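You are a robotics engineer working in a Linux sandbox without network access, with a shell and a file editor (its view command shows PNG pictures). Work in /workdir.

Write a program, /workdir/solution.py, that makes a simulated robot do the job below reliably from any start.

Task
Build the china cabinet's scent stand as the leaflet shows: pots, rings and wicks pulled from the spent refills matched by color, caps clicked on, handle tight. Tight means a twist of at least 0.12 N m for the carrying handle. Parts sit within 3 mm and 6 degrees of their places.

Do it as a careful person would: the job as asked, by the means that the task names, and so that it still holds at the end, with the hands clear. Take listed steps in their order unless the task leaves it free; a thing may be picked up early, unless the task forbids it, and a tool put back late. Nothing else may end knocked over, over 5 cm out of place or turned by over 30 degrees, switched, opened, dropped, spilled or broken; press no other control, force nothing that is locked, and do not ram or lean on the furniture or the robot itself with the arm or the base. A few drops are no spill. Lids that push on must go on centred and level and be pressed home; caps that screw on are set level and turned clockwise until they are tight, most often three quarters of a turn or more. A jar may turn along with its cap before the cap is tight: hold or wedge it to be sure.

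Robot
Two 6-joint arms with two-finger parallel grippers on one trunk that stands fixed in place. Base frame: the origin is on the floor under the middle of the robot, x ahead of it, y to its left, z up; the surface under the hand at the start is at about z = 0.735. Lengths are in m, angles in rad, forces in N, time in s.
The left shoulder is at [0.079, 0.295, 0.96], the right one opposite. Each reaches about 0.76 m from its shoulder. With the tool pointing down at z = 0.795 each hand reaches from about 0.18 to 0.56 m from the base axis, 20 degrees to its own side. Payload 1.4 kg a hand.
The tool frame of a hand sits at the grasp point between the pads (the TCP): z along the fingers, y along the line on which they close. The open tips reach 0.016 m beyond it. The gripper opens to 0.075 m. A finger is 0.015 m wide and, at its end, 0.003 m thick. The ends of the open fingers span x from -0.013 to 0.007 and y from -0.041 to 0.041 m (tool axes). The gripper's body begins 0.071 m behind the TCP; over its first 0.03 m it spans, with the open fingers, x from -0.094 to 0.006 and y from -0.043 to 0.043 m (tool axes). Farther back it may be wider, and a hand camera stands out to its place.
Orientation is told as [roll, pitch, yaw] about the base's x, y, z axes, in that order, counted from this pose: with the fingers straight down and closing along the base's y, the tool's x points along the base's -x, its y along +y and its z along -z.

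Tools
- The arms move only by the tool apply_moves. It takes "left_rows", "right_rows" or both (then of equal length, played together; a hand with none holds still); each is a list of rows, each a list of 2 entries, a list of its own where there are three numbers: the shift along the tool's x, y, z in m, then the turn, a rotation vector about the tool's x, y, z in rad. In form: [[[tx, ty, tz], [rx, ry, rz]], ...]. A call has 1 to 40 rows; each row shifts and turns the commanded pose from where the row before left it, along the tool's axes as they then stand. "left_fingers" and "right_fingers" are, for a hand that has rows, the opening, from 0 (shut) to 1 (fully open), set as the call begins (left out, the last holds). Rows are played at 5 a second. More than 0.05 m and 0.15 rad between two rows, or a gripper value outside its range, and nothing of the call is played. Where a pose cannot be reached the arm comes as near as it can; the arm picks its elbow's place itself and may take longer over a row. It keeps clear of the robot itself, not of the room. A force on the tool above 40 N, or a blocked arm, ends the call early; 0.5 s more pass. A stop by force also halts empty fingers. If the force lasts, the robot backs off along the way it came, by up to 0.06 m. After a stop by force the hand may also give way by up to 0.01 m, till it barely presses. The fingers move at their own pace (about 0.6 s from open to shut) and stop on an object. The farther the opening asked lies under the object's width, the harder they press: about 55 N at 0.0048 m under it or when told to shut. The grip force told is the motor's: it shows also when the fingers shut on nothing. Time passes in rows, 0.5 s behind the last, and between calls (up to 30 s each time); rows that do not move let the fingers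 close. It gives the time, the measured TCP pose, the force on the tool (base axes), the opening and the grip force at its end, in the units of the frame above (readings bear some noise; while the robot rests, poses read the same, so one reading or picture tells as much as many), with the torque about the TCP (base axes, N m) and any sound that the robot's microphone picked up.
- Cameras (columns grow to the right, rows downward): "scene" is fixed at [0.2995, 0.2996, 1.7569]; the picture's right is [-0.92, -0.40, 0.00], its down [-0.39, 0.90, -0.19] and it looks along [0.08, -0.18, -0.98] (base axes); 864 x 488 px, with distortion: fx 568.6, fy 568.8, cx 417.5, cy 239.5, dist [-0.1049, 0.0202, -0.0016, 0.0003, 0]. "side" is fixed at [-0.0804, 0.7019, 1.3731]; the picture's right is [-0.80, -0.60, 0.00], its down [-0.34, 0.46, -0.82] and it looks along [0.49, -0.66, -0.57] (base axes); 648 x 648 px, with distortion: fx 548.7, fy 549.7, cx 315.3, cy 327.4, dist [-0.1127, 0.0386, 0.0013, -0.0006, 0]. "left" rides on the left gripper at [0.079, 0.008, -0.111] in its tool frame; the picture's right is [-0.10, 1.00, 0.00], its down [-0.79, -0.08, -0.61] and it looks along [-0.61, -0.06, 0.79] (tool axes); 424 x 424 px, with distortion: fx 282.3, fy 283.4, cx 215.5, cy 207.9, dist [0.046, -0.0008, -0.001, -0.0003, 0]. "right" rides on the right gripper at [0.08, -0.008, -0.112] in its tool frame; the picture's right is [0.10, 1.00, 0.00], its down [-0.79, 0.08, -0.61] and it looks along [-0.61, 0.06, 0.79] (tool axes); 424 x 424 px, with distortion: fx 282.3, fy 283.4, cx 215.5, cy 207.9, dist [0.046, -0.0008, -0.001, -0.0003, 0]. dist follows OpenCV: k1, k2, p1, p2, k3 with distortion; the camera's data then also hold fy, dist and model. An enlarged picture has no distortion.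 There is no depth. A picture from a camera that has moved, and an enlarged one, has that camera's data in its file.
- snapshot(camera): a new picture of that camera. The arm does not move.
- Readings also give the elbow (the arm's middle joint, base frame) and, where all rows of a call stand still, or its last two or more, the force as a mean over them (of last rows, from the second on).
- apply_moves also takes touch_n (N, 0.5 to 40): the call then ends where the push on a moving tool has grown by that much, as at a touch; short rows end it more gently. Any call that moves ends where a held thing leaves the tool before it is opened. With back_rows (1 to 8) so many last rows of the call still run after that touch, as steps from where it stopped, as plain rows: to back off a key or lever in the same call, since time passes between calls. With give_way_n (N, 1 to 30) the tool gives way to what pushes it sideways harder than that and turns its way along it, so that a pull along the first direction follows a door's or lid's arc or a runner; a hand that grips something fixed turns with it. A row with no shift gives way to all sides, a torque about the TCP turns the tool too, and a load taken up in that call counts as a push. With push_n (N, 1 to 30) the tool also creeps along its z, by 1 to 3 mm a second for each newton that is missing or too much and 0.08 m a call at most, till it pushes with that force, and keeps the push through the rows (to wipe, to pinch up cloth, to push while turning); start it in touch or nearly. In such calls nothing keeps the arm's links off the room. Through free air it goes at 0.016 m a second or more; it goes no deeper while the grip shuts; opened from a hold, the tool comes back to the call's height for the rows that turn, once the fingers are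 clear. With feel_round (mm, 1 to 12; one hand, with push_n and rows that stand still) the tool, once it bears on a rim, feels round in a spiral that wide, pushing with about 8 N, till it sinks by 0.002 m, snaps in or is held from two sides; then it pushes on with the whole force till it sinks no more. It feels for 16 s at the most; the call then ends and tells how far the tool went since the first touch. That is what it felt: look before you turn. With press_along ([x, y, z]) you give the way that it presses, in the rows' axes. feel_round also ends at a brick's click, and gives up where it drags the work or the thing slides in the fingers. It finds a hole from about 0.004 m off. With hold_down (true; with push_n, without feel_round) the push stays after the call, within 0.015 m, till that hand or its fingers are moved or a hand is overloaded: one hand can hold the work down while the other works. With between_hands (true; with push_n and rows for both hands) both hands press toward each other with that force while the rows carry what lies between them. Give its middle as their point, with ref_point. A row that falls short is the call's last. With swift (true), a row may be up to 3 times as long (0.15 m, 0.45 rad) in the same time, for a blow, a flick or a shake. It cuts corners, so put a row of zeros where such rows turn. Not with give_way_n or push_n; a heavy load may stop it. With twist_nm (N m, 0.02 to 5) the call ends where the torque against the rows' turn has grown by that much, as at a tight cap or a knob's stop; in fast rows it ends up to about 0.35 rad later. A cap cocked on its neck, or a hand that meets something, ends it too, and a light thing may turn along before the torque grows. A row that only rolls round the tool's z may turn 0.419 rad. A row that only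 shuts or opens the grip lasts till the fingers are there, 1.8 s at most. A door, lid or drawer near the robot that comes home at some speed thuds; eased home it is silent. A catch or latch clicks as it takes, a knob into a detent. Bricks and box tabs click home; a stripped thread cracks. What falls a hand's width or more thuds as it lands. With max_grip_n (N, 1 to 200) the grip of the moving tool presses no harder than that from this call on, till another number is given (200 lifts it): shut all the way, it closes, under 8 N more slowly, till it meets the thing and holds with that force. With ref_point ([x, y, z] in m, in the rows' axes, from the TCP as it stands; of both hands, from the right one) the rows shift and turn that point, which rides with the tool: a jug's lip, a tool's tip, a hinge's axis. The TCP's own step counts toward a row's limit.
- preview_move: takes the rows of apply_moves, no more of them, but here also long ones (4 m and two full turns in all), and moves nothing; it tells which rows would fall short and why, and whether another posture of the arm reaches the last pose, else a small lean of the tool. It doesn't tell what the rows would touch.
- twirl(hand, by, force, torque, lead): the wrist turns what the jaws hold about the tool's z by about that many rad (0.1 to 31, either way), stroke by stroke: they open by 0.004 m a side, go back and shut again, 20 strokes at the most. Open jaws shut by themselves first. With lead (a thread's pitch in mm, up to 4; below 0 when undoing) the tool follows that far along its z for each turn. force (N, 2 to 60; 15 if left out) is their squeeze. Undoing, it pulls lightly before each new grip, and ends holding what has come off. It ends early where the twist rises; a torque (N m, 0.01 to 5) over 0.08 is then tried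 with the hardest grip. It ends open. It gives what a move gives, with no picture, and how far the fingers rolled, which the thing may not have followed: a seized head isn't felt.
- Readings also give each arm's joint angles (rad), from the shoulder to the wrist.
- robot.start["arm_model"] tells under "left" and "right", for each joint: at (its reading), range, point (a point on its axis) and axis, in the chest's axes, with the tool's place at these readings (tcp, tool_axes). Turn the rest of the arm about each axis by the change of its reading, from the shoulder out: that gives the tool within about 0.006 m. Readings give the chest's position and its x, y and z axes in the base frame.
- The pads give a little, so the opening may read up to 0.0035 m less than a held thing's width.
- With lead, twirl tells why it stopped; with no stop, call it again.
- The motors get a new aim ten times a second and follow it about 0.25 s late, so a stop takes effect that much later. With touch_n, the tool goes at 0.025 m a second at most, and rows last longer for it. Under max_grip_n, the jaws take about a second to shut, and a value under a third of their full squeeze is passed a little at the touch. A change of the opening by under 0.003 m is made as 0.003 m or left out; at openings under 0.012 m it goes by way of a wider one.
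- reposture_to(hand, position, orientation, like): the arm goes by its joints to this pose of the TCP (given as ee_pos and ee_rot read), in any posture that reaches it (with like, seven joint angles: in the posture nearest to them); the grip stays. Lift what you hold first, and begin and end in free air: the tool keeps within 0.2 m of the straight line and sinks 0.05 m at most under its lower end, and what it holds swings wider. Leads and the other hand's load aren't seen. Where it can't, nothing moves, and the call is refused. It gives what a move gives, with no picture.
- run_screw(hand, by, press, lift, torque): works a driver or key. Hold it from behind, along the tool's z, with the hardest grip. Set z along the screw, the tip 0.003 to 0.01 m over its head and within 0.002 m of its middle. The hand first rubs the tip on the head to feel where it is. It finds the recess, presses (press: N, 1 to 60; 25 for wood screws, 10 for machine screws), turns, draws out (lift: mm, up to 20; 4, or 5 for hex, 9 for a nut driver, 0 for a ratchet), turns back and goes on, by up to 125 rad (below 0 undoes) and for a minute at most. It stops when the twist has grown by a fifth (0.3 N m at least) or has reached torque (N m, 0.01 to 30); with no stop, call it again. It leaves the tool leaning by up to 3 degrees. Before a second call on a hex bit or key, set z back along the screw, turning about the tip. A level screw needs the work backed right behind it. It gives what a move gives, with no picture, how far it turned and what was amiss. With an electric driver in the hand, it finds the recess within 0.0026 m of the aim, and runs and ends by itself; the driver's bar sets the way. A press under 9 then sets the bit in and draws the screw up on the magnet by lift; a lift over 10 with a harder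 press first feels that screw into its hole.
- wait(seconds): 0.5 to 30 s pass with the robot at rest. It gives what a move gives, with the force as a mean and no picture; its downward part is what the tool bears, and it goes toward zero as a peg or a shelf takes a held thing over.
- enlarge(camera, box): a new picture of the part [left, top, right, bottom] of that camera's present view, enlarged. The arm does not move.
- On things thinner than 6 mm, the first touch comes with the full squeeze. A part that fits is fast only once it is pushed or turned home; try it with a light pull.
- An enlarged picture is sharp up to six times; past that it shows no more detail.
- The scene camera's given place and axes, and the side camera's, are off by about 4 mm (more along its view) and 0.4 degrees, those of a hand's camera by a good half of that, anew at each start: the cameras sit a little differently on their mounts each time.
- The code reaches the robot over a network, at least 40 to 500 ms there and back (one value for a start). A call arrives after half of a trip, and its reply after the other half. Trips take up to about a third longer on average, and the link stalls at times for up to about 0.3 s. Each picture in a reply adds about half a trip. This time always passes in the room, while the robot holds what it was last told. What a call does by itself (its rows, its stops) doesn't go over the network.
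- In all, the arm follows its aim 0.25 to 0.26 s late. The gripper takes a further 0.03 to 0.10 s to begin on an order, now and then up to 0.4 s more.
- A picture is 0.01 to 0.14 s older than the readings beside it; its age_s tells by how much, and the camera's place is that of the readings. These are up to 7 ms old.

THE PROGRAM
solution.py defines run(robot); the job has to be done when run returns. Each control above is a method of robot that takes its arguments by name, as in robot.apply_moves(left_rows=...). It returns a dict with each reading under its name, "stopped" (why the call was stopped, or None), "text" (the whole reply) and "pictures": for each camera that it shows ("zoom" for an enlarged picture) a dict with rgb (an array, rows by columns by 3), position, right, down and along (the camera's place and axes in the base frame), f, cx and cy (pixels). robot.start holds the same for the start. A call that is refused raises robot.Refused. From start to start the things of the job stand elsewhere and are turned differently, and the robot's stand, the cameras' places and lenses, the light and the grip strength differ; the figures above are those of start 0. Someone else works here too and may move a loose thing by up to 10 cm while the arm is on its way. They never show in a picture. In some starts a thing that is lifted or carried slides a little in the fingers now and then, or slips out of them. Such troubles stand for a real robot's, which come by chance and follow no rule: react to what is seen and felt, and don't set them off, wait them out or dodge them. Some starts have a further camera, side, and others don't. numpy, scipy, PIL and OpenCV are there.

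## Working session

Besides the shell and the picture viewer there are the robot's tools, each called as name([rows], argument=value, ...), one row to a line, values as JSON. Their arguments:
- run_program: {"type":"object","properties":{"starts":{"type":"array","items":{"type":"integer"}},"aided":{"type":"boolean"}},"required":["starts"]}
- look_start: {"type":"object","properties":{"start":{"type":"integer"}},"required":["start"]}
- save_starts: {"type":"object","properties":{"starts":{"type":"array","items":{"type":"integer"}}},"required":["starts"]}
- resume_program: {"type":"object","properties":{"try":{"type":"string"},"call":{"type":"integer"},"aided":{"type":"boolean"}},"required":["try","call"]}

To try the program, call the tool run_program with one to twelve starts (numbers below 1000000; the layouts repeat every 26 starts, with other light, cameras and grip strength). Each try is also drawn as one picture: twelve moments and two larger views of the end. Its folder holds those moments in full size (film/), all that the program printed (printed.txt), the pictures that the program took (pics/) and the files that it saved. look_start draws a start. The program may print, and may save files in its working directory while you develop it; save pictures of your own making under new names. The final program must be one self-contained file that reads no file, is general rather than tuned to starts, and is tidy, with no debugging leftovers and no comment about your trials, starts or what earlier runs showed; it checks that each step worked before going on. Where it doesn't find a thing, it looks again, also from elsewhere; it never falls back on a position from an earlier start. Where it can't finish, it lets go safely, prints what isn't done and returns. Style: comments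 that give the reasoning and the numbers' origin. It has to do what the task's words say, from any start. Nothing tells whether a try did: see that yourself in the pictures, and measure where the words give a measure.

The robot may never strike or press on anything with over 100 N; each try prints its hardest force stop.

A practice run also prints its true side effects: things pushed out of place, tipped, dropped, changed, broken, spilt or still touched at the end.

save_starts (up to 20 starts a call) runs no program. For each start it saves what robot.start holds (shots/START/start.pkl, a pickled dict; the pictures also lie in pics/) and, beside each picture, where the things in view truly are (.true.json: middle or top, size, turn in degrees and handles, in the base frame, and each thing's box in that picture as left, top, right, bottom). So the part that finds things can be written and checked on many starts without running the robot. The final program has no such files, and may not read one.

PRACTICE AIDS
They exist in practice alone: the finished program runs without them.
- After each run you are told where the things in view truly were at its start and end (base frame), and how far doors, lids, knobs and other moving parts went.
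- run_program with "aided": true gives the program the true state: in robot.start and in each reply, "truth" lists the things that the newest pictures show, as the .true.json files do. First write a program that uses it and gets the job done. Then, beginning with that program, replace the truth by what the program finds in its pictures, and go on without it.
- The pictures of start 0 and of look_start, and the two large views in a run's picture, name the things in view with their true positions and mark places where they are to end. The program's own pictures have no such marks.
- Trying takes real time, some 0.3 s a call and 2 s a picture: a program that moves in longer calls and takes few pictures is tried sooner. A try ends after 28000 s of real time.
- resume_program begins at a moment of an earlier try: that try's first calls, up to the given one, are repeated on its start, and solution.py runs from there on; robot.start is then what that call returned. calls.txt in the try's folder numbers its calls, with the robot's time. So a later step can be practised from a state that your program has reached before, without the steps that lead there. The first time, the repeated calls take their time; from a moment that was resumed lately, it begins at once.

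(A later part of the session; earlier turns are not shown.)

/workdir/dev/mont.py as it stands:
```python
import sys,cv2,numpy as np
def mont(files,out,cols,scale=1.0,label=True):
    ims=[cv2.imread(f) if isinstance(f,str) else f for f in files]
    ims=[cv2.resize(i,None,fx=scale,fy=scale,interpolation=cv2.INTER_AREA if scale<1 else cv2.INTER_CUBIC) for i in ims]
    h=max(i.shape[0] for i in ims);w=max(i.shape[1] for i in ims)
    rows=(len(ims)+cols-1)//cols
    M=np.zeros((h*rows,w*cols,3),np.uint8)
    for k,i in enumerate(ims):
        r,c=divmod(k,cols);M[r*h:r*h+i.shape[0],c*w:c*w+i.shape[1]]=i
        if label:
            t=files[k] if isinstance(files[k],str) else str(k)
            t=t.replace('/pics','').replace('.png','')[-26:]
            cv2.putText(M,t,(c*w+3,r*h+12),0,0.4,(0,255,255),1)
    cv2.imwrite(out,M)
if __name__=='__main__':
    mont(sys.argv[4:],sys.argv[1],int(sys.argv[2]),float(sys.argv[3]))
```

run_program(starts=[153,135,151,179], aided=true)

```text
start 153: the program ran to its end; ended at 1451 s after 833 calls; force stops 0; side effects: none; picture: runs/037_start153/film.png
truly, at the start (base frame, m): yellow scent pot middle [0.307, 0.037, 0.773], turned 21.0 degrees; yellow wick middle [0.365, 0.332, 0.788], turned -99.0 degrees; purple scent pot middle [0.349, 0.253, 0.773], turned -99.0 degrees; purple wick middle [0.365, -0.138, 0.788], turned -93.0 degrees; red scent pot middle [0.435, -0.048, 0.773], turned -90.0 degrees; red wick middle [0.44, 0.427, 0.788], turned -87.0 degrees; green scent pot middle [0.436, 0.222, 0.773], turned -159.0 degrees; green wick middle [0.44, -0.233, 0.788], turned -81.0 degrees; pierced cap middle [0.606, 0.288, 0.759], turned 53.0 degrees; pierced cap middle [0.554, 0.023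, 0.759], turned -111.0 degrees; pierced cap middle [0.604, 0.337, 0.759], turned 171.0 degrees; pierced cap middle [0.46, -0.109, 0.759], turned -100.0 degrees; carrying handle middle [0.565, 0.097, 0.808], turned 0.0 degrees; lemon refill bottle middle [0.365, 0.332, 0.773], turned -99.0 degrees; marble scent stand middle [0.43, 0.097, 0.758], turned -90.0 degrees; grey baize board middle [0.45, 0.097, 0.745], turned -90.0 degrees
truly, at the end (base frame, m): yellow scent pot middle [0.473, 0.14, 0.789], turned 44.0 degrees; yellow wick middle [0.473, 0.141, 0.807], turned -126.0 degrees; purple scent pot middle [0.474, 0.054, 0.789], turned -123.0 degrees; purple wick middle [0.474, 0.054, 0.807], turned -50.0 degrees; red scent pot middle [0.387, 0.14, 0.789], turned -78.0 degrees; red wick middle [0.386, 0.139, 0.807], turned -135.0 degrees; green scent pot middle [0.388, 0.053, 0.789], turned 169.0 degrees; green wick middle [0.388, 0.054, 0.807], turned -47.0 degrees; pierced cap middle [0.474, 0.054, 0.832], turned 96.0 degrees; pierced cap middle [0.388, 0.053, 0.832], turned 84.0 degrees; pierced cap middle [0.387, 0.14, 0.832], turned 96.0 degrees; pierced cap middle [0.473, 0.14, 0.832], turned -180.0 degrees; carrying handle middle [0.43, 0.097, 0.827], turned 80.0 degrees; lemon refill bottle middle [0.362, 0.333, 0.773], turned -101.0 degrees; cherry refill bottle middle [0.441, 0.426, 0.773], turned -87.0 degrees; pine refill bottle middle [0.44, -0.233, 0.773], turned -82.0 degrees
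[ 126 t  203 r  305 c  39] Setback: the green pot is not where it was.
[ 678 t 1127 r 1900 c 189] Setback: the cap is not where it was.
[ 693 t 1153 r 1934 c 197] Setback: the cap is not where it was.
[ 833 t 1449 r 2453 c 224] The scent stand is built.

start 135: the program ran to its end; ended at 1677 s after 795 calls; force stops 0; side effects: none; picture: runs/037_start135/film.png
truly, at the start (base frame, m): yellow scent pot middle [0.368, -0.119, 0.773], turned 162.0 degrees; yellow wick middle [0.365, 0.282, 0.788], turned -99.0 degrees; purple scent pot middle [0.337, 0.189, 0.773], turned 101.0 degrees; purple wick middle [0.365, -0.188, 0.788], turned -93.0 degrees; red scent pot middle [0.473, -0.069, 0.773], turned -84.0 degrees; red wick middle [0.44, 0.377, 0.788], turned -87.0 degrees; green scent pot middle [0.434, 0.17, 0.773], turned 146.0 degrees; green wick middle [0.44, -0.283, 0.788], turned -81.0 degrees; pierced cap middle [0.497, 0.189, 0.759], turned 103.0 degrees; pierced cap middle [0.606, -0.034, 0.759], turned 100.0 degrees; pierced cap middle [0.58, 0.276, 0.759], turned 156.0 degrees; pierced cap middle [0.552, -0.176, 0.759], turned -153.0 degrees; carrying handle middle [0.565, 0.047, 0.808], turned 0.0 degrees; lilac refill bottle middle [0.365, -0.188, 0.773], turned -93.0 degrees; pine refill bottle middle [0.44, -0.283, 0.773], turned -81.0 degrees; lemon refill bottle middle [0.365, 0.282, 0.773], turned -99.0 degrees
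truly, at the end (base frame, m): yellow scent pot middle [0.474, 0.09, 0.789], turned -174.0 degrees; yellow wick middle [0.475, 0.091, 0.807], turned -127.0 degrees; purple scent pot middle [0.473, 0.004, 0.789], turned 89.0 degrees; purple wick middle [0.472, 0.005, 0.807], turned -72.0 degrees; red scent pot middle [0.387, 0.089, 0.789], turned -84.0 degrees; red wick middle [0.387, 0.089, 0.807], turned -140.0 degrees; green scent pot middle [0.387, 0.003, 0.789], turned 134.0 degrees; pierced cap middle [0.474, 0.09, 0.832], turned 150.0 degrees; pierced cap middle [0.387, 0.003, 0.832], turned 42.0 degrees; pierced cap middle [0.387, 0.089, 0.832], turned 48.0 degrees; pierced cap middle [0.473, 0.004, 0.832], turned 60.0 degrees; carrying handle middle [0.43, 0.047, 0.827], turned 60.0 degrees; lemon refill bottle middle [0.363, 0.283, 0.773], turned -101.0 degrees; cherry refill bottle middle [0.443, 0.376, 0.773], turned -88.0 degrees; pine refill bottle middle [0.442, -0.283, 0.773], turned -74.0 degrees; lilac refill bottle middle [0.364, -0.188, 0.773], turned -90.0 degrees
[ 524 t 1064 r 1748 c 135] Setback: the cap is not where it was.
[ 795 t 1672 r 2738 c 206] The scent stand is built.

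start 151: the program ran to its end; ended at 1197 s after 736 calls; force stops 0; side effects: none; picture: runs/037_start151/film.png
truly, at the start (base frame, m): yellow scent pot middle [0.294, -0.018, 0.773], turned 68.0 degrees; yellow wick middle [0.365, 0.332, 0.788], turned -99.0 degrees; purple scent pot middle [0.3, 0.265, 0.773], turned -134.0 degrees; purple wick middle [0.365, -0.138, 0.788], turned -93.0 degrees; red scent pot middle [0.47, -0.068, 0.773], turned -61.0 degrees; red wick middle [0.44, 0.427, 0.788], turned -87.0 degrees; green scent pot middle [0.408, 0.237, 0.773], turned -141.0 degrees; green wick middle [0.44, -0.233, 0.788], turned -81.0 degrees; pierced cap middle [0.495, 0.262, 0.759], turned -8.0 degrees; pierced cap middle [0.571, -0.003, 0.759], turned -12.0 degrees; pierced cap middle [0.578, 0.332, 0.759], turned 163.0 degrees; pierced cap middle [0.531, -0.172, 0.759], turned 135.0 degrees; carrying handle middle [0.565, 0.097, 0.808], turned 0.0 degrees; lemon refill bottle middle [0.365, 0.332, 0.773], turned -99.0 degrees; cherry refill bottle middle [0.44, 0.427, 0.773], turned -87.0 degrees; pine refill bottle middle [0.44, -0.233, 0.773], turned -81.0 degrees
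truly, at the end (base frame, m): yellow scent pot middle [0.474, 0.139, 0.789], turned 105.0 degrees; yellow wick middle [0.473, 0.14, 0.807], turned -133.0 degrees; purple scent pot middle [0.474, 0.053, 0.789], turned -111.0 degrees; purple wick middle [0.473, 0.054, 0.807], turned -58.0 degrees; red scent pot middle [0.387, 0.14, 0.789], turned -37.0 degrees; red wick middle [0.387, 0.14, 0.807], turned -134.0 degrees; green scent pot middle [0.388, 0.053, 0.789], turned -167.0 degrees; green wick middle [0.388, 0.054, 0.807], turned -49.0 degrees; pierced cap middle [0.474, 0.139, 0.832], turned 126.0 degrees; pierced cap middle [0.388, 0.053, 0.832], turned -144.0 degrees; pierced cap middle [0.387, 0.14, 0.832], turned 78.0 degrees; pierced cap middle [0.474, 0.053, 0.832], turned 60.0 degrees; carrying handle middle [0.43, 0.097, 0.827], turned 78.0 degrees; lemon refill bottle middle [0.364, 0.333, 0.773], turned -108.0 degrees; cherry refill bottle middle [0.441, 0.426, 0.773], turned -96.0 degrees; pine refill bottle middle [0.442, -0.232, 0.773], turned -82.0 degrees
[ 736 t 1196 r 2173 c 190] The scent stand is built.

start 179: the program ran to its end; ended at 1263 s after 855 calls; force stops 0; side effects: none; picture: runs/037_start179/film.png
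truly, at the start (base frame, m): yellow scent pot middle [0.307, 0.037, 0.773], turned 21.0 degrees; yellow wick middle [0.365, 0.332, 0.788], turned -99.0 degrees; purple scent pot middle [0.349, 0.253, 0.773], turned -99.0 degrees; purple wick middle [0.365, -0.138, 0.788], turned -93.0 degrees; red scent pot middle [0.435, -0.048, 0.773], turned -90.0 degrees; red wick middle [0.44, 0.427, 0.788], turned -87.0 degrees; green scent pot middle [0.436, 0.222, 0.773], turned -159.0 degrees; green wick middle [0.44, -0.233, 0.788], turned -81.0 degrees; pierced cap middle [0.606, 0.288, 0.759], turned 53.0 degrees; pierced cap middle [0.554, 0.023, 0.759], turned -111.0 degrees; pierced cap middle [0.604, 0.337, 0.759], turned 171.0 degrees; pierced cap middle [0.46, -0.109, 0.759], turned -100.0 degrees; carrying handle middle [0.565, 0.097, 0.808], turned 0.0 degrees; lemon refill bottle middle [0.365, 0.332, 0.773], turned -99.0 degrees; cherry refill bottle middle [0.44, 0.427, 0.773], turned -87.0 degrees; pine refill bottle middle [0.44, -0.233, 0.773], turned -81.0 degrees
truly, at the end (base frame, m): yellow scent pot middle [0.474, 0.14, 0.789], turned 45.0 degrees; yellow wick middle [0.475, 0.14, 0.807], turned -135.0 degrees; purple scent pot middle [0.473, 0.053, 0.789], turned -123.0 degrees; purple wick middle [0.474, 0.053, 0.807], turned -69.0 degrees; red scent pot middle [0.387, 0.139, 0.789], turned -78.0 degrees; red wick middle [0.388, 0.139, 0.807], turned -137.0 degrees; green scent pot middle [0.388, 0.054, 0.789], turned 178.0 degrees; green wick middle [0.388, 0.054, 0.807], turned -44.0 degrees; pierced cap middle [0.387, 0.139, 0.832], turned 96.0 degrees; pierced cap middle [0.388, 0.054, 0.832], turned 84.0 degrees; pierced cap middle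 [0.473, 0.053, 0.832], turned 95.0 degrees; pierced cap middle [0.474, 0.14, 0.832], turned -24.0 degrees; carrying handle middle [0.43, 0.097, 0.827], turned 78.0 degrees; lemon refill bottle middle [0.367, 0.333, 0.773], turned -97.0 degrees; cherry refill bottle middle [0.44, 0.427, 0.773], turned -85.0 degrees; pine refill bottle middle [0.445, -0.232, 0.773], turned -83.0 degrees
[ 673 t  944 r 1687 c 170] Setback: the cap is not where it was.
[ 855 t 1262 r 2260 c 218] The scent stand is built.
```

```bash
cd /workdir; cp dev/final_a.py solution.py; for s in 153 179 135 151; do echo == $s; grep -A14 -E "clasp .* handle" runs/037_start$s/notes.txt | grep -v stroke | cut -c1-6,27-200; done
```

```text
== 153
[ 780  clasp left handle lean 27 w 0.0277
[ 783    stand left moved [ 0.1 -0.1 -0.7]
[ 784    close left handle held score 0.91 share 0.62/158 moved [ 0.  -0.1  0. ] [-0.   0.3  0. ] est-true [5.2 4.1 0.6] tilt 0.3/0 yaw 13/78.0
[ 786    stand left moved [ 0.4  0.4 -0. ]
[ 787  above left handle lean 27 miss [ 0.1 -0.4 13.2]
[ 791  lowered handle height 0.5 miss [ 0.  -0.1]
[ 821  STOP left [-0.522   0.422   1.749   0.564  -0.1812 -0.415 ] 40 [-0.433   0.4567  1.6944  0.6521  0.3133  0.6312] ['stopped in row 25 (left hand): the torque grew by the amou
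== 179
[ 795  clasp left handle lean 27 w 0.0275
[ 798    stand left moved [-0.3 -0.9 -0. ]
[ 799    close left handle held score 0.85 share 0.66/157 moved [0.2 0.3 0.6] [0.6 0.7 0. ] est-true [-4.1 11.   0.3] tilt 1.0/1 yaw -41/78.0
[ 801    stand left moved [-0.2  0.8 -0.5]
[ 807  above left handle lean 27 miss [ 0.2 -0.5 14.1]
[ 811  lowered handle height -0.0 miss [0.8 1.2]
[ 841  STOP left [-0.539   0.457   1.696   0.644  -0.2742 -0.634 ] 40 [-0.4259  0.4769  1.6786  0.6628  0.3215  0.6441] ['stopped in row 20 (left hand): the torque grew by the amou
== 135
[ 733  clasp left handle lean 33 w 0.0275
[ 736    stand left moved [-1.3 -1.1 -0.4]
[ 737    close left handle held score 0.85 share 0.64/151 moved [0.7 0.7 2. ] [ 0.4 -0.7 -0. ] est-true [-0.3  3.9 -0.5] tilt 0.4/1 yaw -144/59.0
[ 739    stand left moved [-0.4 -0.2 -0.2]
[ 745  above left handle lean 32 miss [-0.6  0.9 11.2]
[ 749  lowered handle height -0.2 miss [-0.2  0.1]
[ 783  STOP left [-0.702   0.756   1.18    1.23   -0.5462 -1.56  ] 40 [-0.492   0.5488  1.569   0.6953  0.4508  0.8357] ['stopped in row 3 (left hand): the torque grew by the amoun
== 151
[ 671  clasp left handle lean 28 w 0.0274
[ 674    stand left moved [-0.2 -1.5 -0.7]
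[ 675    close left handle held score 0.87 share 0.58/153 moved [ 0.4 -0.7  0.9] [-3.   2.5  0. ] est-true [-4.4 -8.9 -0.1] tilt 4.1/1 yaw 43/78.0
[ 677    stand left moved [ 0.3  2.2 -0.9]
[ 679  above left handle lean 31 miss [ 0.6 -0.1 13.5]
[ 683  lowered handle height 6.6 miss [0.5 0.1]
[ 685    close left handle held score 0.87 share 0.57/151 moved [-0.   0.2 -0.1] [ 2.8 -2.4 -0. ] est-true [-2.  -6.5 -0.7] tilt 3.8/4 yaw -129/78.0
[ 687    stand left moved [-1.  -1.8  0.3]
[ 690  above left handle lean 28 miss [ 0.1 -0.1 13.6]
[ 694  lowered handle height -1.3 miss [1.1 1.7]
```

```bash
cd /workdir; for s in 153 179 135; do echo == $s; grep -B4 -A4 -E "Setback: the cap" runs/037_start$s/notes.txt | grep -v -E "check stand|survey" | cut -c1-6,27-200; done
```

```text
== 153
[ 673  plan cap right cost 1.9 at [ 0.4179 -0.0457  0.7594] rest [ 0.3315 -0.0187  0.7691]
[ 676    close right cap  score 0.00 share 0.00/0 moved [0. 0. 0.] [0. 0. 0.] est-true [5.9 5.3 0.4] tilt 90.0/90 yaw -120/151.0
[ 677    close right cap  score 0.91 share 0.25/10 moved [-11.3   4.3   0.6] [-0.9  0.4 -3. ] est-true [-5.3  9.6  1. ] tilt 89.0/90 yaw -123/151.0
[ 678    close right cap  score 0.00 share 0.00/0 moved [0. 0. 0.] [0. 0. 0.] est-true [5.9 5.3 0.4] tilt 90.0/90 yaw 60/151.0
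Setbacere it was.
[ 688  plan cap right cost 2.1 at [ 0.4179 -0.0457  0.7594] rest [ 0.4263 -0.0559  0.7691]
[ 691    close right cap  score 0.00 share 0.00/0 moved [0. 0. 0.] [0. 0. 0.] est-true [5.9 5.3 0.4] tilt 90.0/90 yaw -120/151.0
[ 692    close right cap  score -0.01 share 0.00/0 moved [0. 0. 0.] [0. 0. 0.] est-true [5.9 5.3 0.4] tilt 90.0/90 yaw -120/151.0
[ 693    close right cap  score 0.00 share 0.00/0 moved [0. 0. 0.] [0. 0. 0.] est-true [5.9 5.3 0.4] tilt 90.0/90 yaw 60/151.0
Setbacere it was.
[ 703  plan cap right cost 1.4 at [ 0.4179 -0.0457  0.7594] rest [ 0.3339 -0.0211  0.7644]
[ 706    close right cap  score 0.89 share 0.88/209 moved [-1.5 -2.2 -1. ] [ 0.8 -0.2 -0.9] est-true [ 4.5  3.1 -0.6] tilt 90.8/90 yaw -121/151.0
== 179
[ 668  plan cap right cost 2.0 at [ 0.4084 -0.0396  0.7594] rest [ 0.4168 -0.047   0.7691]
[ 671    close right cap  score 0.93 share 0.00/0 moved [0. 0. 0.] [0. 0. 0.] est-true [-3.6 10.4  0.4] tilt 90.0/90 yaw -120/150.0
[ 672    close right cap  score 0.95 share 0.00/0 moved [0. 0. 0.] [0. 0. 0.] est-true [-3.6 10.4  0.4] tilt 90.0/90 yaw -120/150.0
[ 673    close right cap  score 0.87 share 0.00/0 moved [0. 0. 0.] [0. 0. 0.] est-true [-3.6 10.4  0.4] tilt 90.0/90 yaw 60/150.0
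Setbacere it was.
[ 685  plan cap right cost 2.0 at [ 0.4084 -0.0376  0.7594] rest [ 0.4168 -0.047   0.7691]
[ 688    close right cap  score 0.94 share 0.00/0 moved [0. 0. 0.] [0. 0. 0.] est-true [-3.6 12.4  0.4] tilt 90.0/90 yaw -120/150.0
== 135
[ 521  plan cap left cost 0.1 at [0.4815 0.2021 0.764 ] rest None
[ 524    close left cap  score 0.16 share 0.12/205 moved [-0.5  1.4 -0.3] [ 0.5  0.  -0.2] est-true [-15.  -83.5  -0.3] tilt 0.5/0 yaw -87/109.0
Setbacere it was.
[ 534  plan cap left cost 0.1 at [0.4979 0.2911 0.764 ] rest None
[ 537    close left cap  score 0.82 share 0.77/212 moved [-2.  -1.9 -1.5] [ 0.3  0.6 -5.1] est-true [-0.1  2.2 -1.5] tilt 0.7/0 yaw -33/109.0
```

```bash
cd /workdir; cat dev/cl.py | cut -c1-260; python3 dev/cl.py 037_start153 3 0.8 676 691 784; cp pics/m1.png pics/m2.png; python3 dev/cl.py 037_start179 3 0.8 671 688 689; cp pics/m1.png pics/m3.png; python3 dev/cl.py 037_start151 2 1.2 675 685; python3 dev/mont.py pics/m4.png 1 1 pics/m2.png pics/m3.png
```

```text
# cl.py run cols scale n1 n2 ... : close looks with the fit drawn
exec(open('/workdir/dev/lg.py').read())
run,cols,scale=sys.argv[1:4];ns=[int(x) for x in sys.argv[4:]]
ims=[]
for l in load(run,'close','stand'):
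    if l['n'] in ns:
        v=lview(l)
        if l['tag']=='close':
            st=state(l);im=draw(v,medges(st[2].solid.close_edges,Pose(*l['fit']),v)) if not os.environ.get('RAW') else v.rgb[...,::-1].copy()
        else:
            eyes,arm=state(l);E=medges(eyes.stand_model,eyes.room.stand,v);ok=eyes.unhidden(arm)(v,E)
            im=draw(v,E[ok],im=draw(v,E[~ok],col=(0,0,255),rad=.6))
        ims.append(label(im,f"{l['n']} {l.get('name','')}"))
mont(ims,'/workdir/pics/m1.png',int(cols),float(scale),False)
```

View /workdir/pics/m4.png

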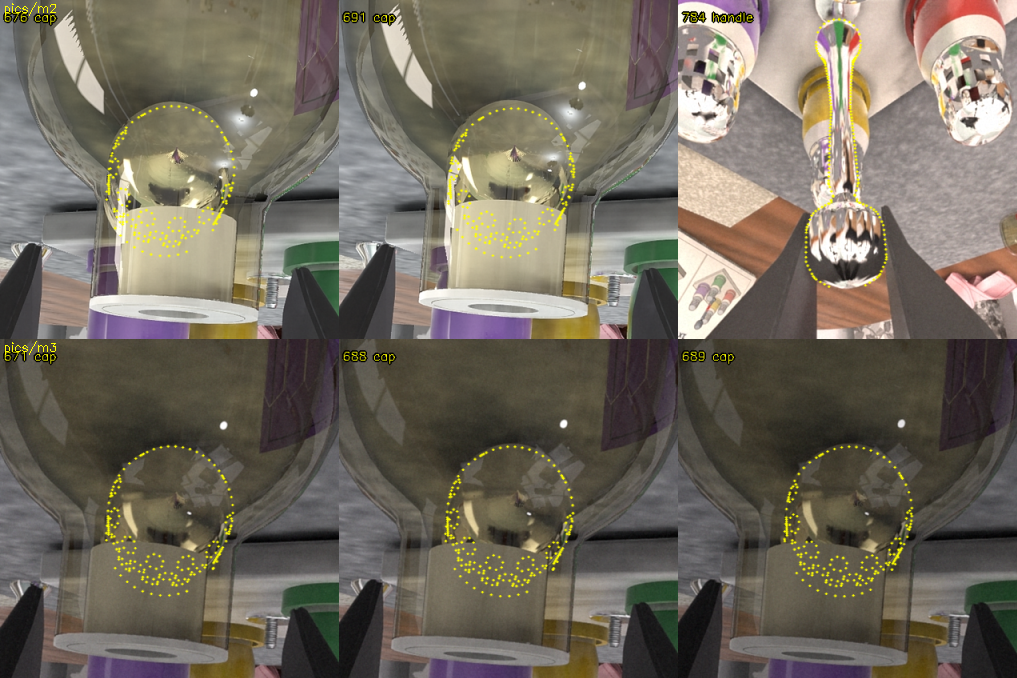

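View /workdir/pics/m1.png

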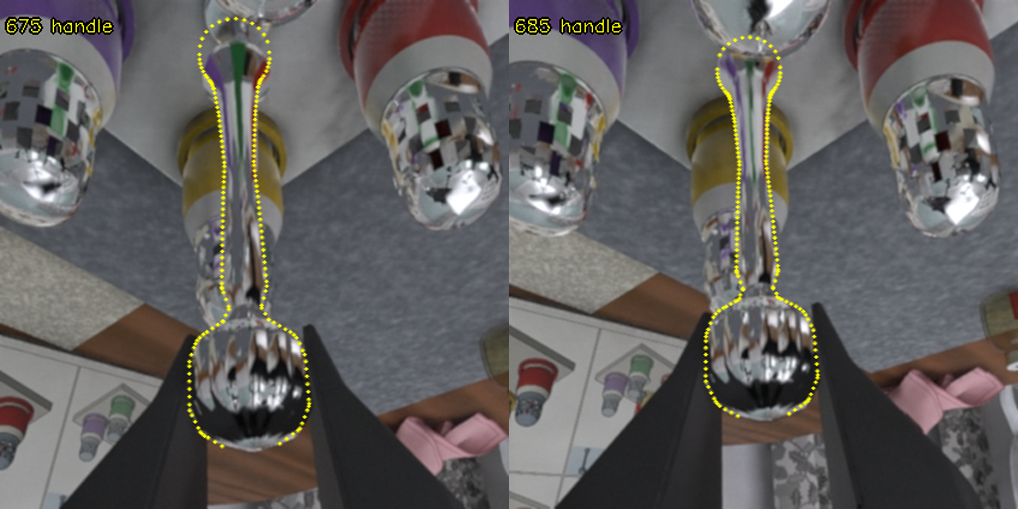

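```bash
cd /workdir; ls; wc -l solution.py src/*.py; cmp solution.py dev/final_a.py && echo same; ls runs | tail -30
```

```text
__pycache__
dev
pics
runs
shots
solution.py
src
src_v1
src_v2
src_v3
src_v4
src_v5
src_v6
start0
tmp
  2285 solution.py
   430 src/a_base.py
   233 src/b_models.py
   195 src/c_room.py
   243 src/d_arm.py
   303 src/e_sight.py
   231 src/f_plan.py
   651 src/g_job.py
  4571 total
same
032_start123
033_start123
034_start57
034_start58
034_start60
034_start63
034_start69
034_start71
034_start73
034_start75
035_start53
035_start55
035_start56
035_start59
035_start61
035_start62
035_start64
035_start66
036_start130
036_start132
036_start135
036_start141
036_start147
036_start149
036_start151
036_start153
037_start135
037_start151
037_start153
037_start179
```

```bash
cd /workdir; sed -n 1,520p solution.py
```

```text
"""Builds the china cabinet's scent stand in the leaflet's order: pots, wicks, caps, handle.

Seeing: the scene camera surveys the table, and models of the parts are matched to its picture.
Before every grasp and every insertion the hand's own camera looks again, at the part and at the
stand, because the motors' readings are some millimetres and degrees off.

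Planning: each part is planned backward from its seat, with a model of the arms and the room.
A part that lies on its side is first stood up, or laid where a hand can stand it up.

Checking: a pot or a wick is looked at where it was left, a cap has to be heard to snap on, and the
handle has to stop the wrist twice. After any setback the hands withdraw, the table is surveyed
anew, and the work goes on from what is seen.
"""

import copy
from collections import namedtuple
from contextlib import suppress
from functools import cache, partial
from itertools import product, takewhile

import cv2
import numpy as np
from scipy.optimize import linear_sum_assignment
from scipy.spatial import ConvexHull
from scipy.spatial.distance import cdist
from scipy.spatial.transform import Rotation


# ------------------------------------------------------------------ geometry

EYE = np.eye(3)
UP = EYE[2]
ZERO = np.zeros(3)
MM = 0.001
DEG = np.pi / 180
FINGERS_DOWN = np.diag([-1.0, 1.0, -1.0])


def turn(vector):
    """The rotation matrix of a rotation vector."""
    return cv2.Rodrigues(np.asarray(vector, float))[0]


def turn_of(matrix):
    return Rotation.from_matrix(matrix).as_rotvec()


def norm(v):
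    return np.linalg.norm(v, axis=-1)


def unit(v):
    v = np.asarray(v, float)
    return v / (norm(v)[..., None] + 1e-12)


def cross(a, b):
    a, b = np.asarray(a, float), np.asarray(b, float)
    return a.take((1, 2, 0), -1) * b.take((2, 0, 1), -1) - a.take((2, 0, 1), -1) * b.take((1, 2, 0), -1)


def flat(v):
    return np.array([v[0], v[1], 0.0])


def heading(angle):
    return np.array([np.cos(angle), np.sin(angle), 0.0])


def angle_between(a, b):
    return np.arctan2(norm(cross(a, b)), np.dot(a, b))


def swing(a, b):
    """The shortest rotation that takes direction a to direction b."""
    axis = cross(a, b)
    if norm(axis) < 1e-9:
        axis = cross(a, EYE[np.argmin(np.abs(a))])
    return turn(unit(axis) * angle_between(a, b))


class Pose:
    """A rigid placement: `a @ b` chains two, `pose(points)` maps points, `pose + v` shifts it."""

    def __init__(self, p=ZERO, R=EYE):
        self.p, self.R = np.array(p, float), np.array(R, float)

    def __matmul__(self, other):
        return Pose(self.p + self.R @ other.p, self.R @ other.R)

    def __call__(self, points):
        return self.p + np.asarray(points, float) @ self.R.T

    def __add__(self, shift):
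        return Pose(self.p + shift, self.R)

    @property
    def z(self):
        return self.R[:, 2]

    def back(self, distance):
        return Pose(self.p - distance * self.z, self.R)

    def spun(self, angle):
        return Pose(self.p, self.R @ turn(UP * angle))

    def inv(self):
        return Pose(-self.p @ self.R, self.R.T)

    def moved(self, twist, pivot):
        """Turned about the pivot by twist[3:], then shifted by twist[:3]."""
        Q = turn(twist[3:])
        return Pose(pivot + Q @ (self.p - pivot) + twist[:3], Q @ self.R)

    def since(self, other):
        """The twist about its own origin that takes `other` here."""
        return np.r_[self.p - other.p, turn_of(self.R @ other.R.T)]


def hand_down(yaw, lean=0.0):
    """Tool axes, fingers down; the camera is behind as seen along `yaw`, and a
    positive lean points the fingers forward (camera low, housing high)."""
    return turn(UP * yaw) @ turn([0, -lean, 0]) @ FINGERS_DOWN


# ---------------------------------------------------------------- kinematics
# Link lengths are read off robot.start["arm_model"]. Joint order here: heading,
# shoulder, elbow, wrist pitch, wrist swing, roll; signs are the same for both arms.

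SHOULDER_OUT, UPPER_ARM, FOREARM = 0.020, 0.264, float(np.hypot(0.245, 0.060))
FOREARM_BEND = float(np.arctan2(0.060, 0.245))
WRIST, HAND, HAND_OFFSET = 0.074, 0.1664, 0.0439
# The joints' ranges, less a reserve; the elbow stays bent, as a straight arm is singular.
LEAST_BEND = 0.14
Q_LOW = np.array([-2.4, -1.2, 0.42, -1.47, -1.45, -2.0])
Q_HIGH = np.array([2.4, 2.0, 2.85, 1.47, 1.45, 2.0])
JOINT_SWEEP = np.array([0.5, 0.55, 0.4, 0.26, 0.18, 0.14])  # m that the hand may move per rad


def forward(base, q):
    """Tool pose, and a point and the axis of each joint."""
    out, side = heading(q[0]), heading(q[0] + np.pi / 2)

    def along(angle):
        return out * np.sin(angle) + UP * np.cos(angle)

    pitch = q[1] + q[2] + q[3]
    shoulder = base + SHOULDER_OUT * out
    elbow = shoulder + UPPER_ARM * along(q[1])
    wrist = elbow + FOREARM * along(q[1] + q[2] - FOREARM_BEND)
    hub = wrist + WRIST * along(pitch)
    x0 = along(pitch + np.pi / 2)
    z = np.cos(q[4]) * along(pitch) - np.sin(q[4]) * side
    x = np.cos(q[5]) * x0 + np.sin(q[5]) * cross(z, x0)
    tool = Pose(hub + HAND * z + HAND_OFFSET * x, np.stack([x, cross(z, x), z], 1))
    return tool, np.array([base, shoulder, elbow, wrist, hub, hub]), np.array([UP, side, side, side, x0, z])


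def inverse(base, tool):
    """Joint angles for a tool pose, whatever their ranges; an all but straight arm if it is too far."""
    x, z = tool.R[:, 0], tool.z
    hub = tool.p - HAND * z - HAND_OFFSET * x - base
    head = np.arctan2(hub[1], hub[0])
    out, side = heading(head), heading(head + np.pi / 2)
    pitch = np.arctan2(z @ out, z[2]) % (2 * np.pi)
    r, h = hub @ out - SHOULDER_OUT - WRIST * np.sin(pitch), hub[2] - WRIST * np.cos(pitch)
    cosine = (r * r + h * h - UPPER_ARM ** 2 - FOREARM ** 2) / (2 * UPPER_ARM * FOREARM)
    cosine = min(max(cosine, -1), np.cos(LEAST_BEND))
    bend = np.arccos(cosine)
    shoulder = np.arctan2(r, h) - np.arctan2(FOREARM * np.sin(bend), UPPER_ARM + FOREARM * cosine)
    x0 = out * np.cos(pitch) - UP * np.sin(pitch)
    return np.array([head, shoulder, bend + FOREARM_BEND, pitch - shoulder - bend - FOREARM_BEND,
                     -np.arcsin(np.clip(z @ side, -1, 1)), np.arctan2(x @ cross(z, x0), x @ x0)])


def jacobian(base, q):
    tool, points, axes = forward(base, q)
    return np.vstack([cross(axes, tool.p - points).T, axes.T])


def awkwardness(q):
    """A posture's cost: near the joints' ends, or with the wrist twisted."""
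    slack = np.minimum(q - Q_LOW, Q_HIGH - q)
    return 10 * (np.maximum(0.35 - slack, 0) ** 2).sum() + 0.12 * q[4] ** 2 + 0.08 * q[5] ** 2


# ------------------------------------------------------------------ pictures


class View:
    """A picture with its camera."""

    def __init__(self, picture, pose=None):
        self.rgb = picture["rgb"]
        self.height, self.width = self.rgb.shape[:2]
        self.smooth = cv2.GaussianBlur(self.rgb.astype(np.float32), (0, 0), 0.7)
        u, _, vt = np.linalg.svd(np.stack([picture[k] for k in ("right", "down", "along")], 1))
        self.pose = pose or Pose(picture["position"], u @ vt)
        self.f = np.array([picture["f"], picture.get("fy", picture["f"])])
        self.centre = np.array([picture["cx"], picture["cy"]])
        self.dist = np.array(picture.get("dist", np.zeros(5)), float)

    def placed(self, pose):
        other = copy.copy(self)
        other.pose = pose
        return other

    def depth(self, points):
        return (np.asarray(points) - self.pose.p) @ self.pose.z

    def pixel(self, points):
        local = (np.asarray(points) - self.pose.p) @ self.pose.R
        xy = local[..., :2] / np.maximum(local[..., 2:], 0.005)
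        r2 = np.minimum((xy * xy).sum(-1, keepdims=True), 1.5)
        k1, k2, p1, p2 = self.dist[:4]
        skew = np.array([p2, p1])
        return self.centre + self.f * (xy * (1 + k1 * r2 + k2 * r2 * r2 + 2 * (xy @ skew)[..., None]) + r2 * skew)

    def inside(self, points, border=3):
        uv = self.pixel(points)
        limit = np.array([self.width, self.height]) - 1 - border
        return ((uv > border) & (uv < limit)).all(-1) & (self.depth(points) > 0.02)

    def ray(self, uv):
        K = np.array([[self.f[0], 0, self.centre[0]], [0, self.f[1], self.centre[1]], [0, 0, 1]])
        xy = cv2.undistortPoints(np.asarray(uv, float).reshape(1, 1, 2), K, self.dist)[0, 0]
        return unit(self.pose.R @ np.r_[xy, 1])

    def on_plane(self, uv, z):
        d = self.ray(uv)
        return self.pose.p + d * (z - self.pose.p[2]) / d[2]

    def sample(self, uv, image=None):
        uv = uv.astype(np.float32)
        return cv2.remap(self.smooth if image is None else image, uv[..., 0], uv[..., 1],
                         cv2.INTER_LINEAR, borderMode=cv2.BORDER_REPLICATE)

    def outline(self, points):
        return cv2.convexHull(self.pixel(points).astype(np.float32))

    def box_round(self, points, least=72):
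        """A square box for enlarge that holds the points, within the picture. 72 pixels are enlarged sixfold."""
        uv = self.pixel(np.reshape(points, (-1, 3)))
        size = int(np.clip(np.ptp(uv, axis=0).max() + 2, least, min(self.width, self.height)))
        corner = np.clip((uv.min(0) + uv.max(0) - size) / 2, 0, [self.width - size, self.height - size]).astype(int)
        return [int(v) for v in (*corner, *(corner + size))]


def within(outlines, uv):
    """Whether a pixel is in one of the outlines, or less than 4 pixels from it."""
    return any(cv2.pointPolygonTest(outline, (float(uv[0]), float(uv[1])), True) > -4 for outline in outlines)


# --------------------------------------------------------------- edge fitting
# A model's edges are rows of 12: point, tangent, a direction across the edge, and
# the change of colour expected in that direction (zeros: any change).

BRIGHTER = np.ones(3) / 3
ANY = ZERO
# The four hues as the logarithm of red, green and blue over their mean, measured on the rings.
CHROMAS = {"red": (0.50, -0.21, -0.29), "yellow": (0.35, 0.20, -0.55), "green": (-0.16, 0.28, -0.12),
           "purple": (0.04, -0.24, 0.20)}
HUES = {name: unit(chroma) for name, chroma in CHROMAS.items()}


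def edge_rows(points, tangents, across, change):
    return np.hstack([np.broadcast_to(a, np.shape(points)) for a in (points, tangents, across, change)])


def posed_edges(edges, pose):
    return np.hstack([pose(edges[:, :3]), edges[:, 3:6] @ pose.R.T, edges[:, 6:9] @ pose.R.T, edges[:, 9:]])


def spokes(n):
    a = np.linspace(0, 2 * np.pi, n, endpoint=False)
    return np.stack([np.cos(a), np.sin(a), 0 * a], 1)


def edge_normals(view, edges):
    points = edges[:, :3]
    uv = view.pixel(points)
    normal = unit(view.pixel(points + 1e-4 * edges[:, 3:6]) - uv)[:, ::-1] * [1, -1]
    outward = ((view.pixel(points + 1e-4 * edges[:, 6:9]) - uv) * normal).sum(1)
    return uv, normal * np.where(outward < 0, -1, 1)[:, None]


def seek_edges(view, edges, reach):
    """How far along its normal each edge lies in the picture, and whether it was found."""
    uv, normal = edge_normals(view, edges)
    steps = np.arange(-reach - 1, reach + 1.01, 0.5)
    line = uv[:, None] + normal[:, None] * steps[None, :, None]
    along = (normal[:, ::-1] * [-1, 1])[:, None]
    profile = (view.sample(line - along) + view.sample(line) + view.sample(line + along)) / 3
    slope, steps, change = profile[:, 2:] - profile[:, :-2], steps[1:-1], edges[:, None, 9:]
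    # Edges of any polarity are capped, so that a glint does not outbid a nearer, faint outline.
    strength = np.where(change.any(2), (slope * change).sum(2), norm(slope) / np.sqrt(3))
    peak = np.zeros(strength.shape, bool)
    peak[:, 1:-1] = (strength[:, 1:-1] >= strength[:, :-2]) & (strength[:, 1:-1] >= strength[:, 2:])
    merit = np.where(change.any(2), strength, np.sqrt(np.abs(strength))) * peak * np.exp(-0.5 * (steps / reach) ** 2)
    k, i = np.clip(merit.argmax(1), 1, len(steps) - 2), np.arange(len(uv))
    a, b, c = strength[i, k - 1], strength[i, k], strength[i, k + 1]
    offset = steps[k] + 0.25 * np.clip((a - c) / np.minimum(a - 2 * b + c, -1e-6), -2, 2)
    return uv, normal, offset, peak[i, k] & (b > 2.0)  # 2 grey levels a pixel is above the grain


class Fit:
    """Fits a rigid model to a view.

    model(eye) gives the edges that face an eye (in the model's frame); shown(view, points)
    tells which points nothing else hides. `spread` is the prior's covariance for a twist
    about `pivot`; `reaches` are the search ranges in pixels. Without `ranging`, the model's
    apparent size is not taken to tell its distance. `share` tells how many of the model's
    edges lie within a pixel of an edge in the picture.
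    """

    def __init__(self, view, model, pose, spread, reaches, pivot=None, shown=None, start=None, ranging=True):
        pivot = pose.p if pivot is None else pivot
        prior = np.linalg.inv(spread)
        twist = np.zeros(6) if start is None else np.array(start, float)
        for reach in reaches:
            J, miss, self.count = self.linearise(view, model, pose.moved(twist, pivot), pivot + twist[:3], reach, shown)
            if not ranging:
                ahead = unit(pivot - view.pose.p)
                J[:, :3] -= np.outer(J[:, :3] @ ahead, ahead)
            step = np.zeros(6)
            for scale in (reach, reach / 2, reach / 4, reach / 4):  # edges that disagree count less and less
                weight = 1 / (1 + ((miss - J @ step) / max(scale, 0.6)) ** 2) ** 2
                information = (J.T * weight) @ J
                step = np.linalg.solve(information + prior, (J.T * weight) @ miss - prior @ twist)
            twist = np.r_[twist[:3] + step[:3], turn_of(turn(step[3:]) @ turn(twist[3:]))]
            self.hits = int((np.abs(miss - J @ step) < 0.9).sum())
        self.twist, self.pose = twist, pose.moved(twist, pivot)
        self.covariance = np.linalg.inv(information + prior)
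        self.share = self.hits / max(self.count, 12)

    @staticmethod
    def linearise(view, model, pose, pivot, reach, shown):
        edges = posed_edges(model(pose.inv()(view.pose.p)), pose)
        edges = edges[view.inside(edges[:, :3])]
        if shown and len(edges):
            edges = edges[shown(view, edges[:, :3])]
        if not len(edges):
            return np.zeros((0, 6)), np.zeros(0), 0
        uv, normal, offset, found = seek_edges(view, edges, reach)
        points = edges[:, :3]
        G = np.stack([((view.pixel(points + 1e-5 * e) - uv) * normal).sum(1) * 1e5 for e in EYE], 1)
        return np.hstack([G, cross(points - pivot, G)])[found], offset[found], len(edges)


def spreads(shift, rotation, axes=EYE):
    """The covariance of a twist with these deviations along and about the axes."""
    both = np.kron(np.eye(2), axes)
    return both * np.r_[np.broadcast_to(shift, 3), np.broadcast_to(rotation, 3)] ** 2 @ both.T


# ------------------------------------------------------------- coarse matching
# Before edges can be fitted, a model is slid over maps of clues. Each of its marks reads one map.

WAYS = 8  # the first maps hold edges, by their direction
WHITE, GLASS, BUSY, DARK, TINTED = range(WAYS, WAYS + 5)
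TINT = {name: TINTED + 1 + i for i, name in enumerate(HUES)}


def ramp(x, low, high):
    return np.clip((x - low) / (high - low), 0, 1)


def blur(image, sigma):
    return cv2.GaussianBlur(image, (0, 0), sigma)


def lattice(*axes):
    return np.stack(np.meshgrid(*axes, indexing="ij"), -1).reshape(-1, len(axes))


def span(half, step):
    return np.arange(-round(half / step), round(half / step) + 1) * step


class Clues:
    """Maps of a view, each from 0 to 1. Colours count against `grey`, the mat's, which takes
    out the light and the camera's cast. Marks may be `slack` pixels off."""

    def __init__(self, view, grey, slack):
        log = np.log((view.smooth + 6) / (grey + 6)).astype(np.float32)
        gx, gy = (cv2.Sobel(log, -1, *order, scale=1 / 8) for order in ((1, 0), (0, 1)))
        xx, xy, yy = (gx * gx).mean(2), (gx * gy).mean(2), (gy * gy).mean(2)
        disc = cv2.getStructuringElement(cv2.MORPH_ELLIPSE, (2 * slack + 1,) * 2)
        maps = []
        for angle in np.arange(WAYS, dtype=np.float32) * 2 * np.pi / WAYS:
            aligned = ((xx - yy) * np.cos(angle) + 2 * xy * np.sin(angle)) / (xx + yy + 1e-9)
            # The mat's own grain has slopes of about 0.015 a pixel.
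            edge = ramp(aligned, 0.5, 0.9) * (xx + yy) / (xx + yy + 0.035 ** 2)
            maps.append(blur(cv2.dilate(edge, disc), 0.4 + slack / 2))
        light = log.mean(2)
        chroma = log - light[..., None]
        strength = norm(chroma) + 1e-6
        along = {name: chroma @ hue.astype(np.float32) for name, hue in HUES.items()}
        # A tint needs half its ring's strength, and its hue to within 13 degrees. The refills' glass is a dull olive.
        tints = [ramp(along[name] / norm(CHROMAS[name]), 0.25, 0.55) * ramp(along[name] / strength, 0.94, 0.975)
                 for name in HUES]
        olive = ramp(along["yellow"], 0.04, 0.1) * ramp(along["yellow"] / strength, 0.9, 0.95) * ramp(light, 0.25, 0.1)
        # Busy is where the picture changes in every direction, as it does not at a plain border.
        xx, xy, yy = (blur(m, 2.5 * slack) for m in (xx, xy, yy))
        busy = np.sqrt(np.maximum((xx + yy) / 2 - np.hypot((xx - yy) / 2, xy), 0))
        tinted = np.max(tints, 0)
        ground = cv2.medianBlur(np.clip(128 + 100 * light, 0, 255).astype(np.uint8), 91) / np.float32(100) - 1.28
        maps += [ramp(light, 0.1, 0.35) * ramp(strength, 0.2, 0.12), np.maximum(olive, tinted),
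                 ramp(busy, 0.015, 0.045), ramp(ground - light, 0.03, 0.18), tinted, *tints]
        self.view, self.maps, self.chroma = view, np.array(maps, np.float32), chroma

    def read(self, points, layers, shifts):
        """What each mark reads at each shift; 0 outside the picture."""
        uv = self.view.pixel(points + shifts[:, None]).round().astype(int)
        within = np.clip(uv, 0, [self.view.width - 1, self.view.height - 1])
        return self.maps[layers, within[..., 1], within[..., 0]] * (uv == within).all(-1)

    def rate(self, marks, pose, shifts, shown=None):
        """How well a model matches at each shift, from 0 to 1. marks(eye) gives groups of
        (weight, map, points) or (weight, None, edges); a weight below 0 asks for absence."""
        total, weights = np.zeros(len(shifts)), 1e-6
        for weight, layers, rows in marks(pose.inv()(self.view.pose.p)):
            if layers is None:
                rows = posed_edges(rows, pose)
                normal = edge_normals(self.view, rows)[1]
                points, layers = rows[:, :3], (np.arctan2(normal[:, 1], normal[:, 0]) * WAYS / np.pi).round() % WAYS
            else:
                points = pose(rows)
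            seen = self.view.inside(points + shifts.mean(0))
            if shown and len(points):
                seen &= shown(self.view, points)
            if seen.any():
                weight *= min(seen.sum() / 8, 1)  # a glimpse counts for less
                layers = np.broadcast_to(layers, seen.shape)[seen].astype(int)
                mean = self.read(points[seen], layers, shifts).mean(1)
                total += abs(weight) * np.log(0.2 + (mean if weight > 0 else 1 - mean))
                weights += abs(weight)
        # A geometric mean, so that one group that is quite missing tells against the match.
        return (np.exp(total / weights) - 0.2) * (weights > 1e-3)

    def search(self, marks, poses, shifts):
        """The best match among all these poses at all these shifts, as (score, pose)."""
        scores = np.array([self.rate(marks, pose, shifts) for pose in poses])
        i, k = np.unravel_index(scores.argmax(), scores.shape)
        return scores[i, k], poses[i] + shifts[k]


# --------------------------------------------------------------------- models
# Sizes were measured from enlarged pictures of the parts. Heights are in the base frame.

TABLE_Z, MAT_Z, PLATE_Z = 0.735, 0.743, 0.759
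PLATE_HALF, RING_OUT, RING_TOP = 0.0745, 0.043, 0.0072
MAT_HALF = np.array([0.16, 0.40])
TABLE_EDGE = -0.20  # the near one, from the middle of the mat
# The leaflet: origin mid-way along its lower edge, leaning back along x.
LEAFLET_HALF, LEAFLET_RISE = 0.2125, np.array([0.140, 0, 0.268])
LEAFLET_SKIN = np.array([share * LEAFLET_RISE + [0, y, 0] for share in np.linspace(0, 1, 31) ** 1.3
                         for y in np.linspace(-LEAFLET_HALF, LEAFLET_HALF, 43)])
RING_CORNERS = {"red": (-1, 1), "yellow": (1, 1), "green": (-1, -1), "purple": (1, -1)}


def stand_edges(eye):
    """Rings (outer wall, chamfer, inner wall) and the plate's far edges; origin on the plate.
    Each circle shows only where the eye's slope toward it lies between `low` and `high`."""
    out, e = [], spokes(40)
    for colour, corner in RING_CORNERS.items():
        for radius, z, sign, low, high in ((0.0245, RING_TOP, -1, -99, -0.05), (0.0245, 0, -1, 0.05, 99),
                                           (0.0198, 0, 1, -99, -0.05), (0.0214, RING_TOP, 1, 1.0, 99),
                                           (0.0198, 0.0053, 1, 0.05, 0.7)):
            points = np.r_[corner, 0] * RING_OUT + radius * e + z * UP
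            facing = ((eye - points) * e).sum(1) / max(eye[2] - z, 0.005)
            out.append(edge_rows(points, cross(UP, e), e, sign * HUES[colour])[(facing > low) & (facing < high)])
    for e in spokes(4):
        if eye @ e < PLATE_HALF:
            along = cross(UP, e)
            out.append(edge_rows(PLATE_HALF * e + np.linspace(-0.068, 0.068, 30)[:, None] * along, along, e, -BRIGHTER))
    return np.vstack(out)


def stand_marks(eye):
    return [(1, TINT[colour], np.r_[corner, 0] * RING_OUT + 0.0225 * spokes(8) + RING_TOP * UP)
            for colour, corner in RING_CORNERS.items()]


def border(*corners, spacing=0.012):
    """Straight edges from corner to corner."""
    corners = np.array(corners, float)
    return np.vstack([edge_rows(np.linspace(a, b, int(norm(b - a) / spacing) + 2)[1:-1], unit(b - a),
                                cross(b - a, UP), ANY) for a, b in zip(corners, corners[1:])])


def mat_edges(eye):
    corners = (1, 1), (-1, 1), (-1, -1), (1, -1), (1, 1)
    return border(*(np.r_[MAT_HALF * corner, 0] for corner in corners), spacing=0.025)


def mat_marks(eye):
    return [(1, None, mat_edges(eye))]


def leaflet_edges(eye):
    """Its lower half; the top is often out of the picture."""
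    end = LEAFLET_HALF * EYE[1]
    return border(end + LEAFLET_RISE / 2, end, -end, LEAFLET_RISE / 2 - end)


def leaflet_marks(eye):
    """A white sheet with drawings on it, and none in front of its lower edge."""
    face = np.array([share * LEAFLET_RISE + [0, y, 0] for share in (0.12, 0.22, 0.32) for y in span(0.18, 0.03)])
    front = lattice([-0.012, -0.03], span(0.2, 0.03), [0])
    return [(6, None, leaflet_edges(eye)), (1, WHITE, face), (3, BUSY, face), (-1, WHITE, front), (-2, BUSY, front)]


def finger_edges(eye):
    """Outline of the fully open fingers as the hand's camera sees it (tool frame, mm)."""
    inner = np.array([(-8.9, 37.6, 12), (-14.6, 37.3, 4), (-20.4, 37.3, -4), (-26.2, 37.45, -12)]) * MM
    outer = np.array([(6, 40.55, 12), (6, 41.6, 6), (6, 42.65, 0), (6, 47.3, -18), (6, 49.85, -24),
                      (6, 52.35, -30), (6, 54.9, -36), (6, 57.4, -42)]) * MM
    tip = np.array([(5.5, y, 15.4) for y in (38.3, 38.5, 38.7)]) * MM
    out = []
```

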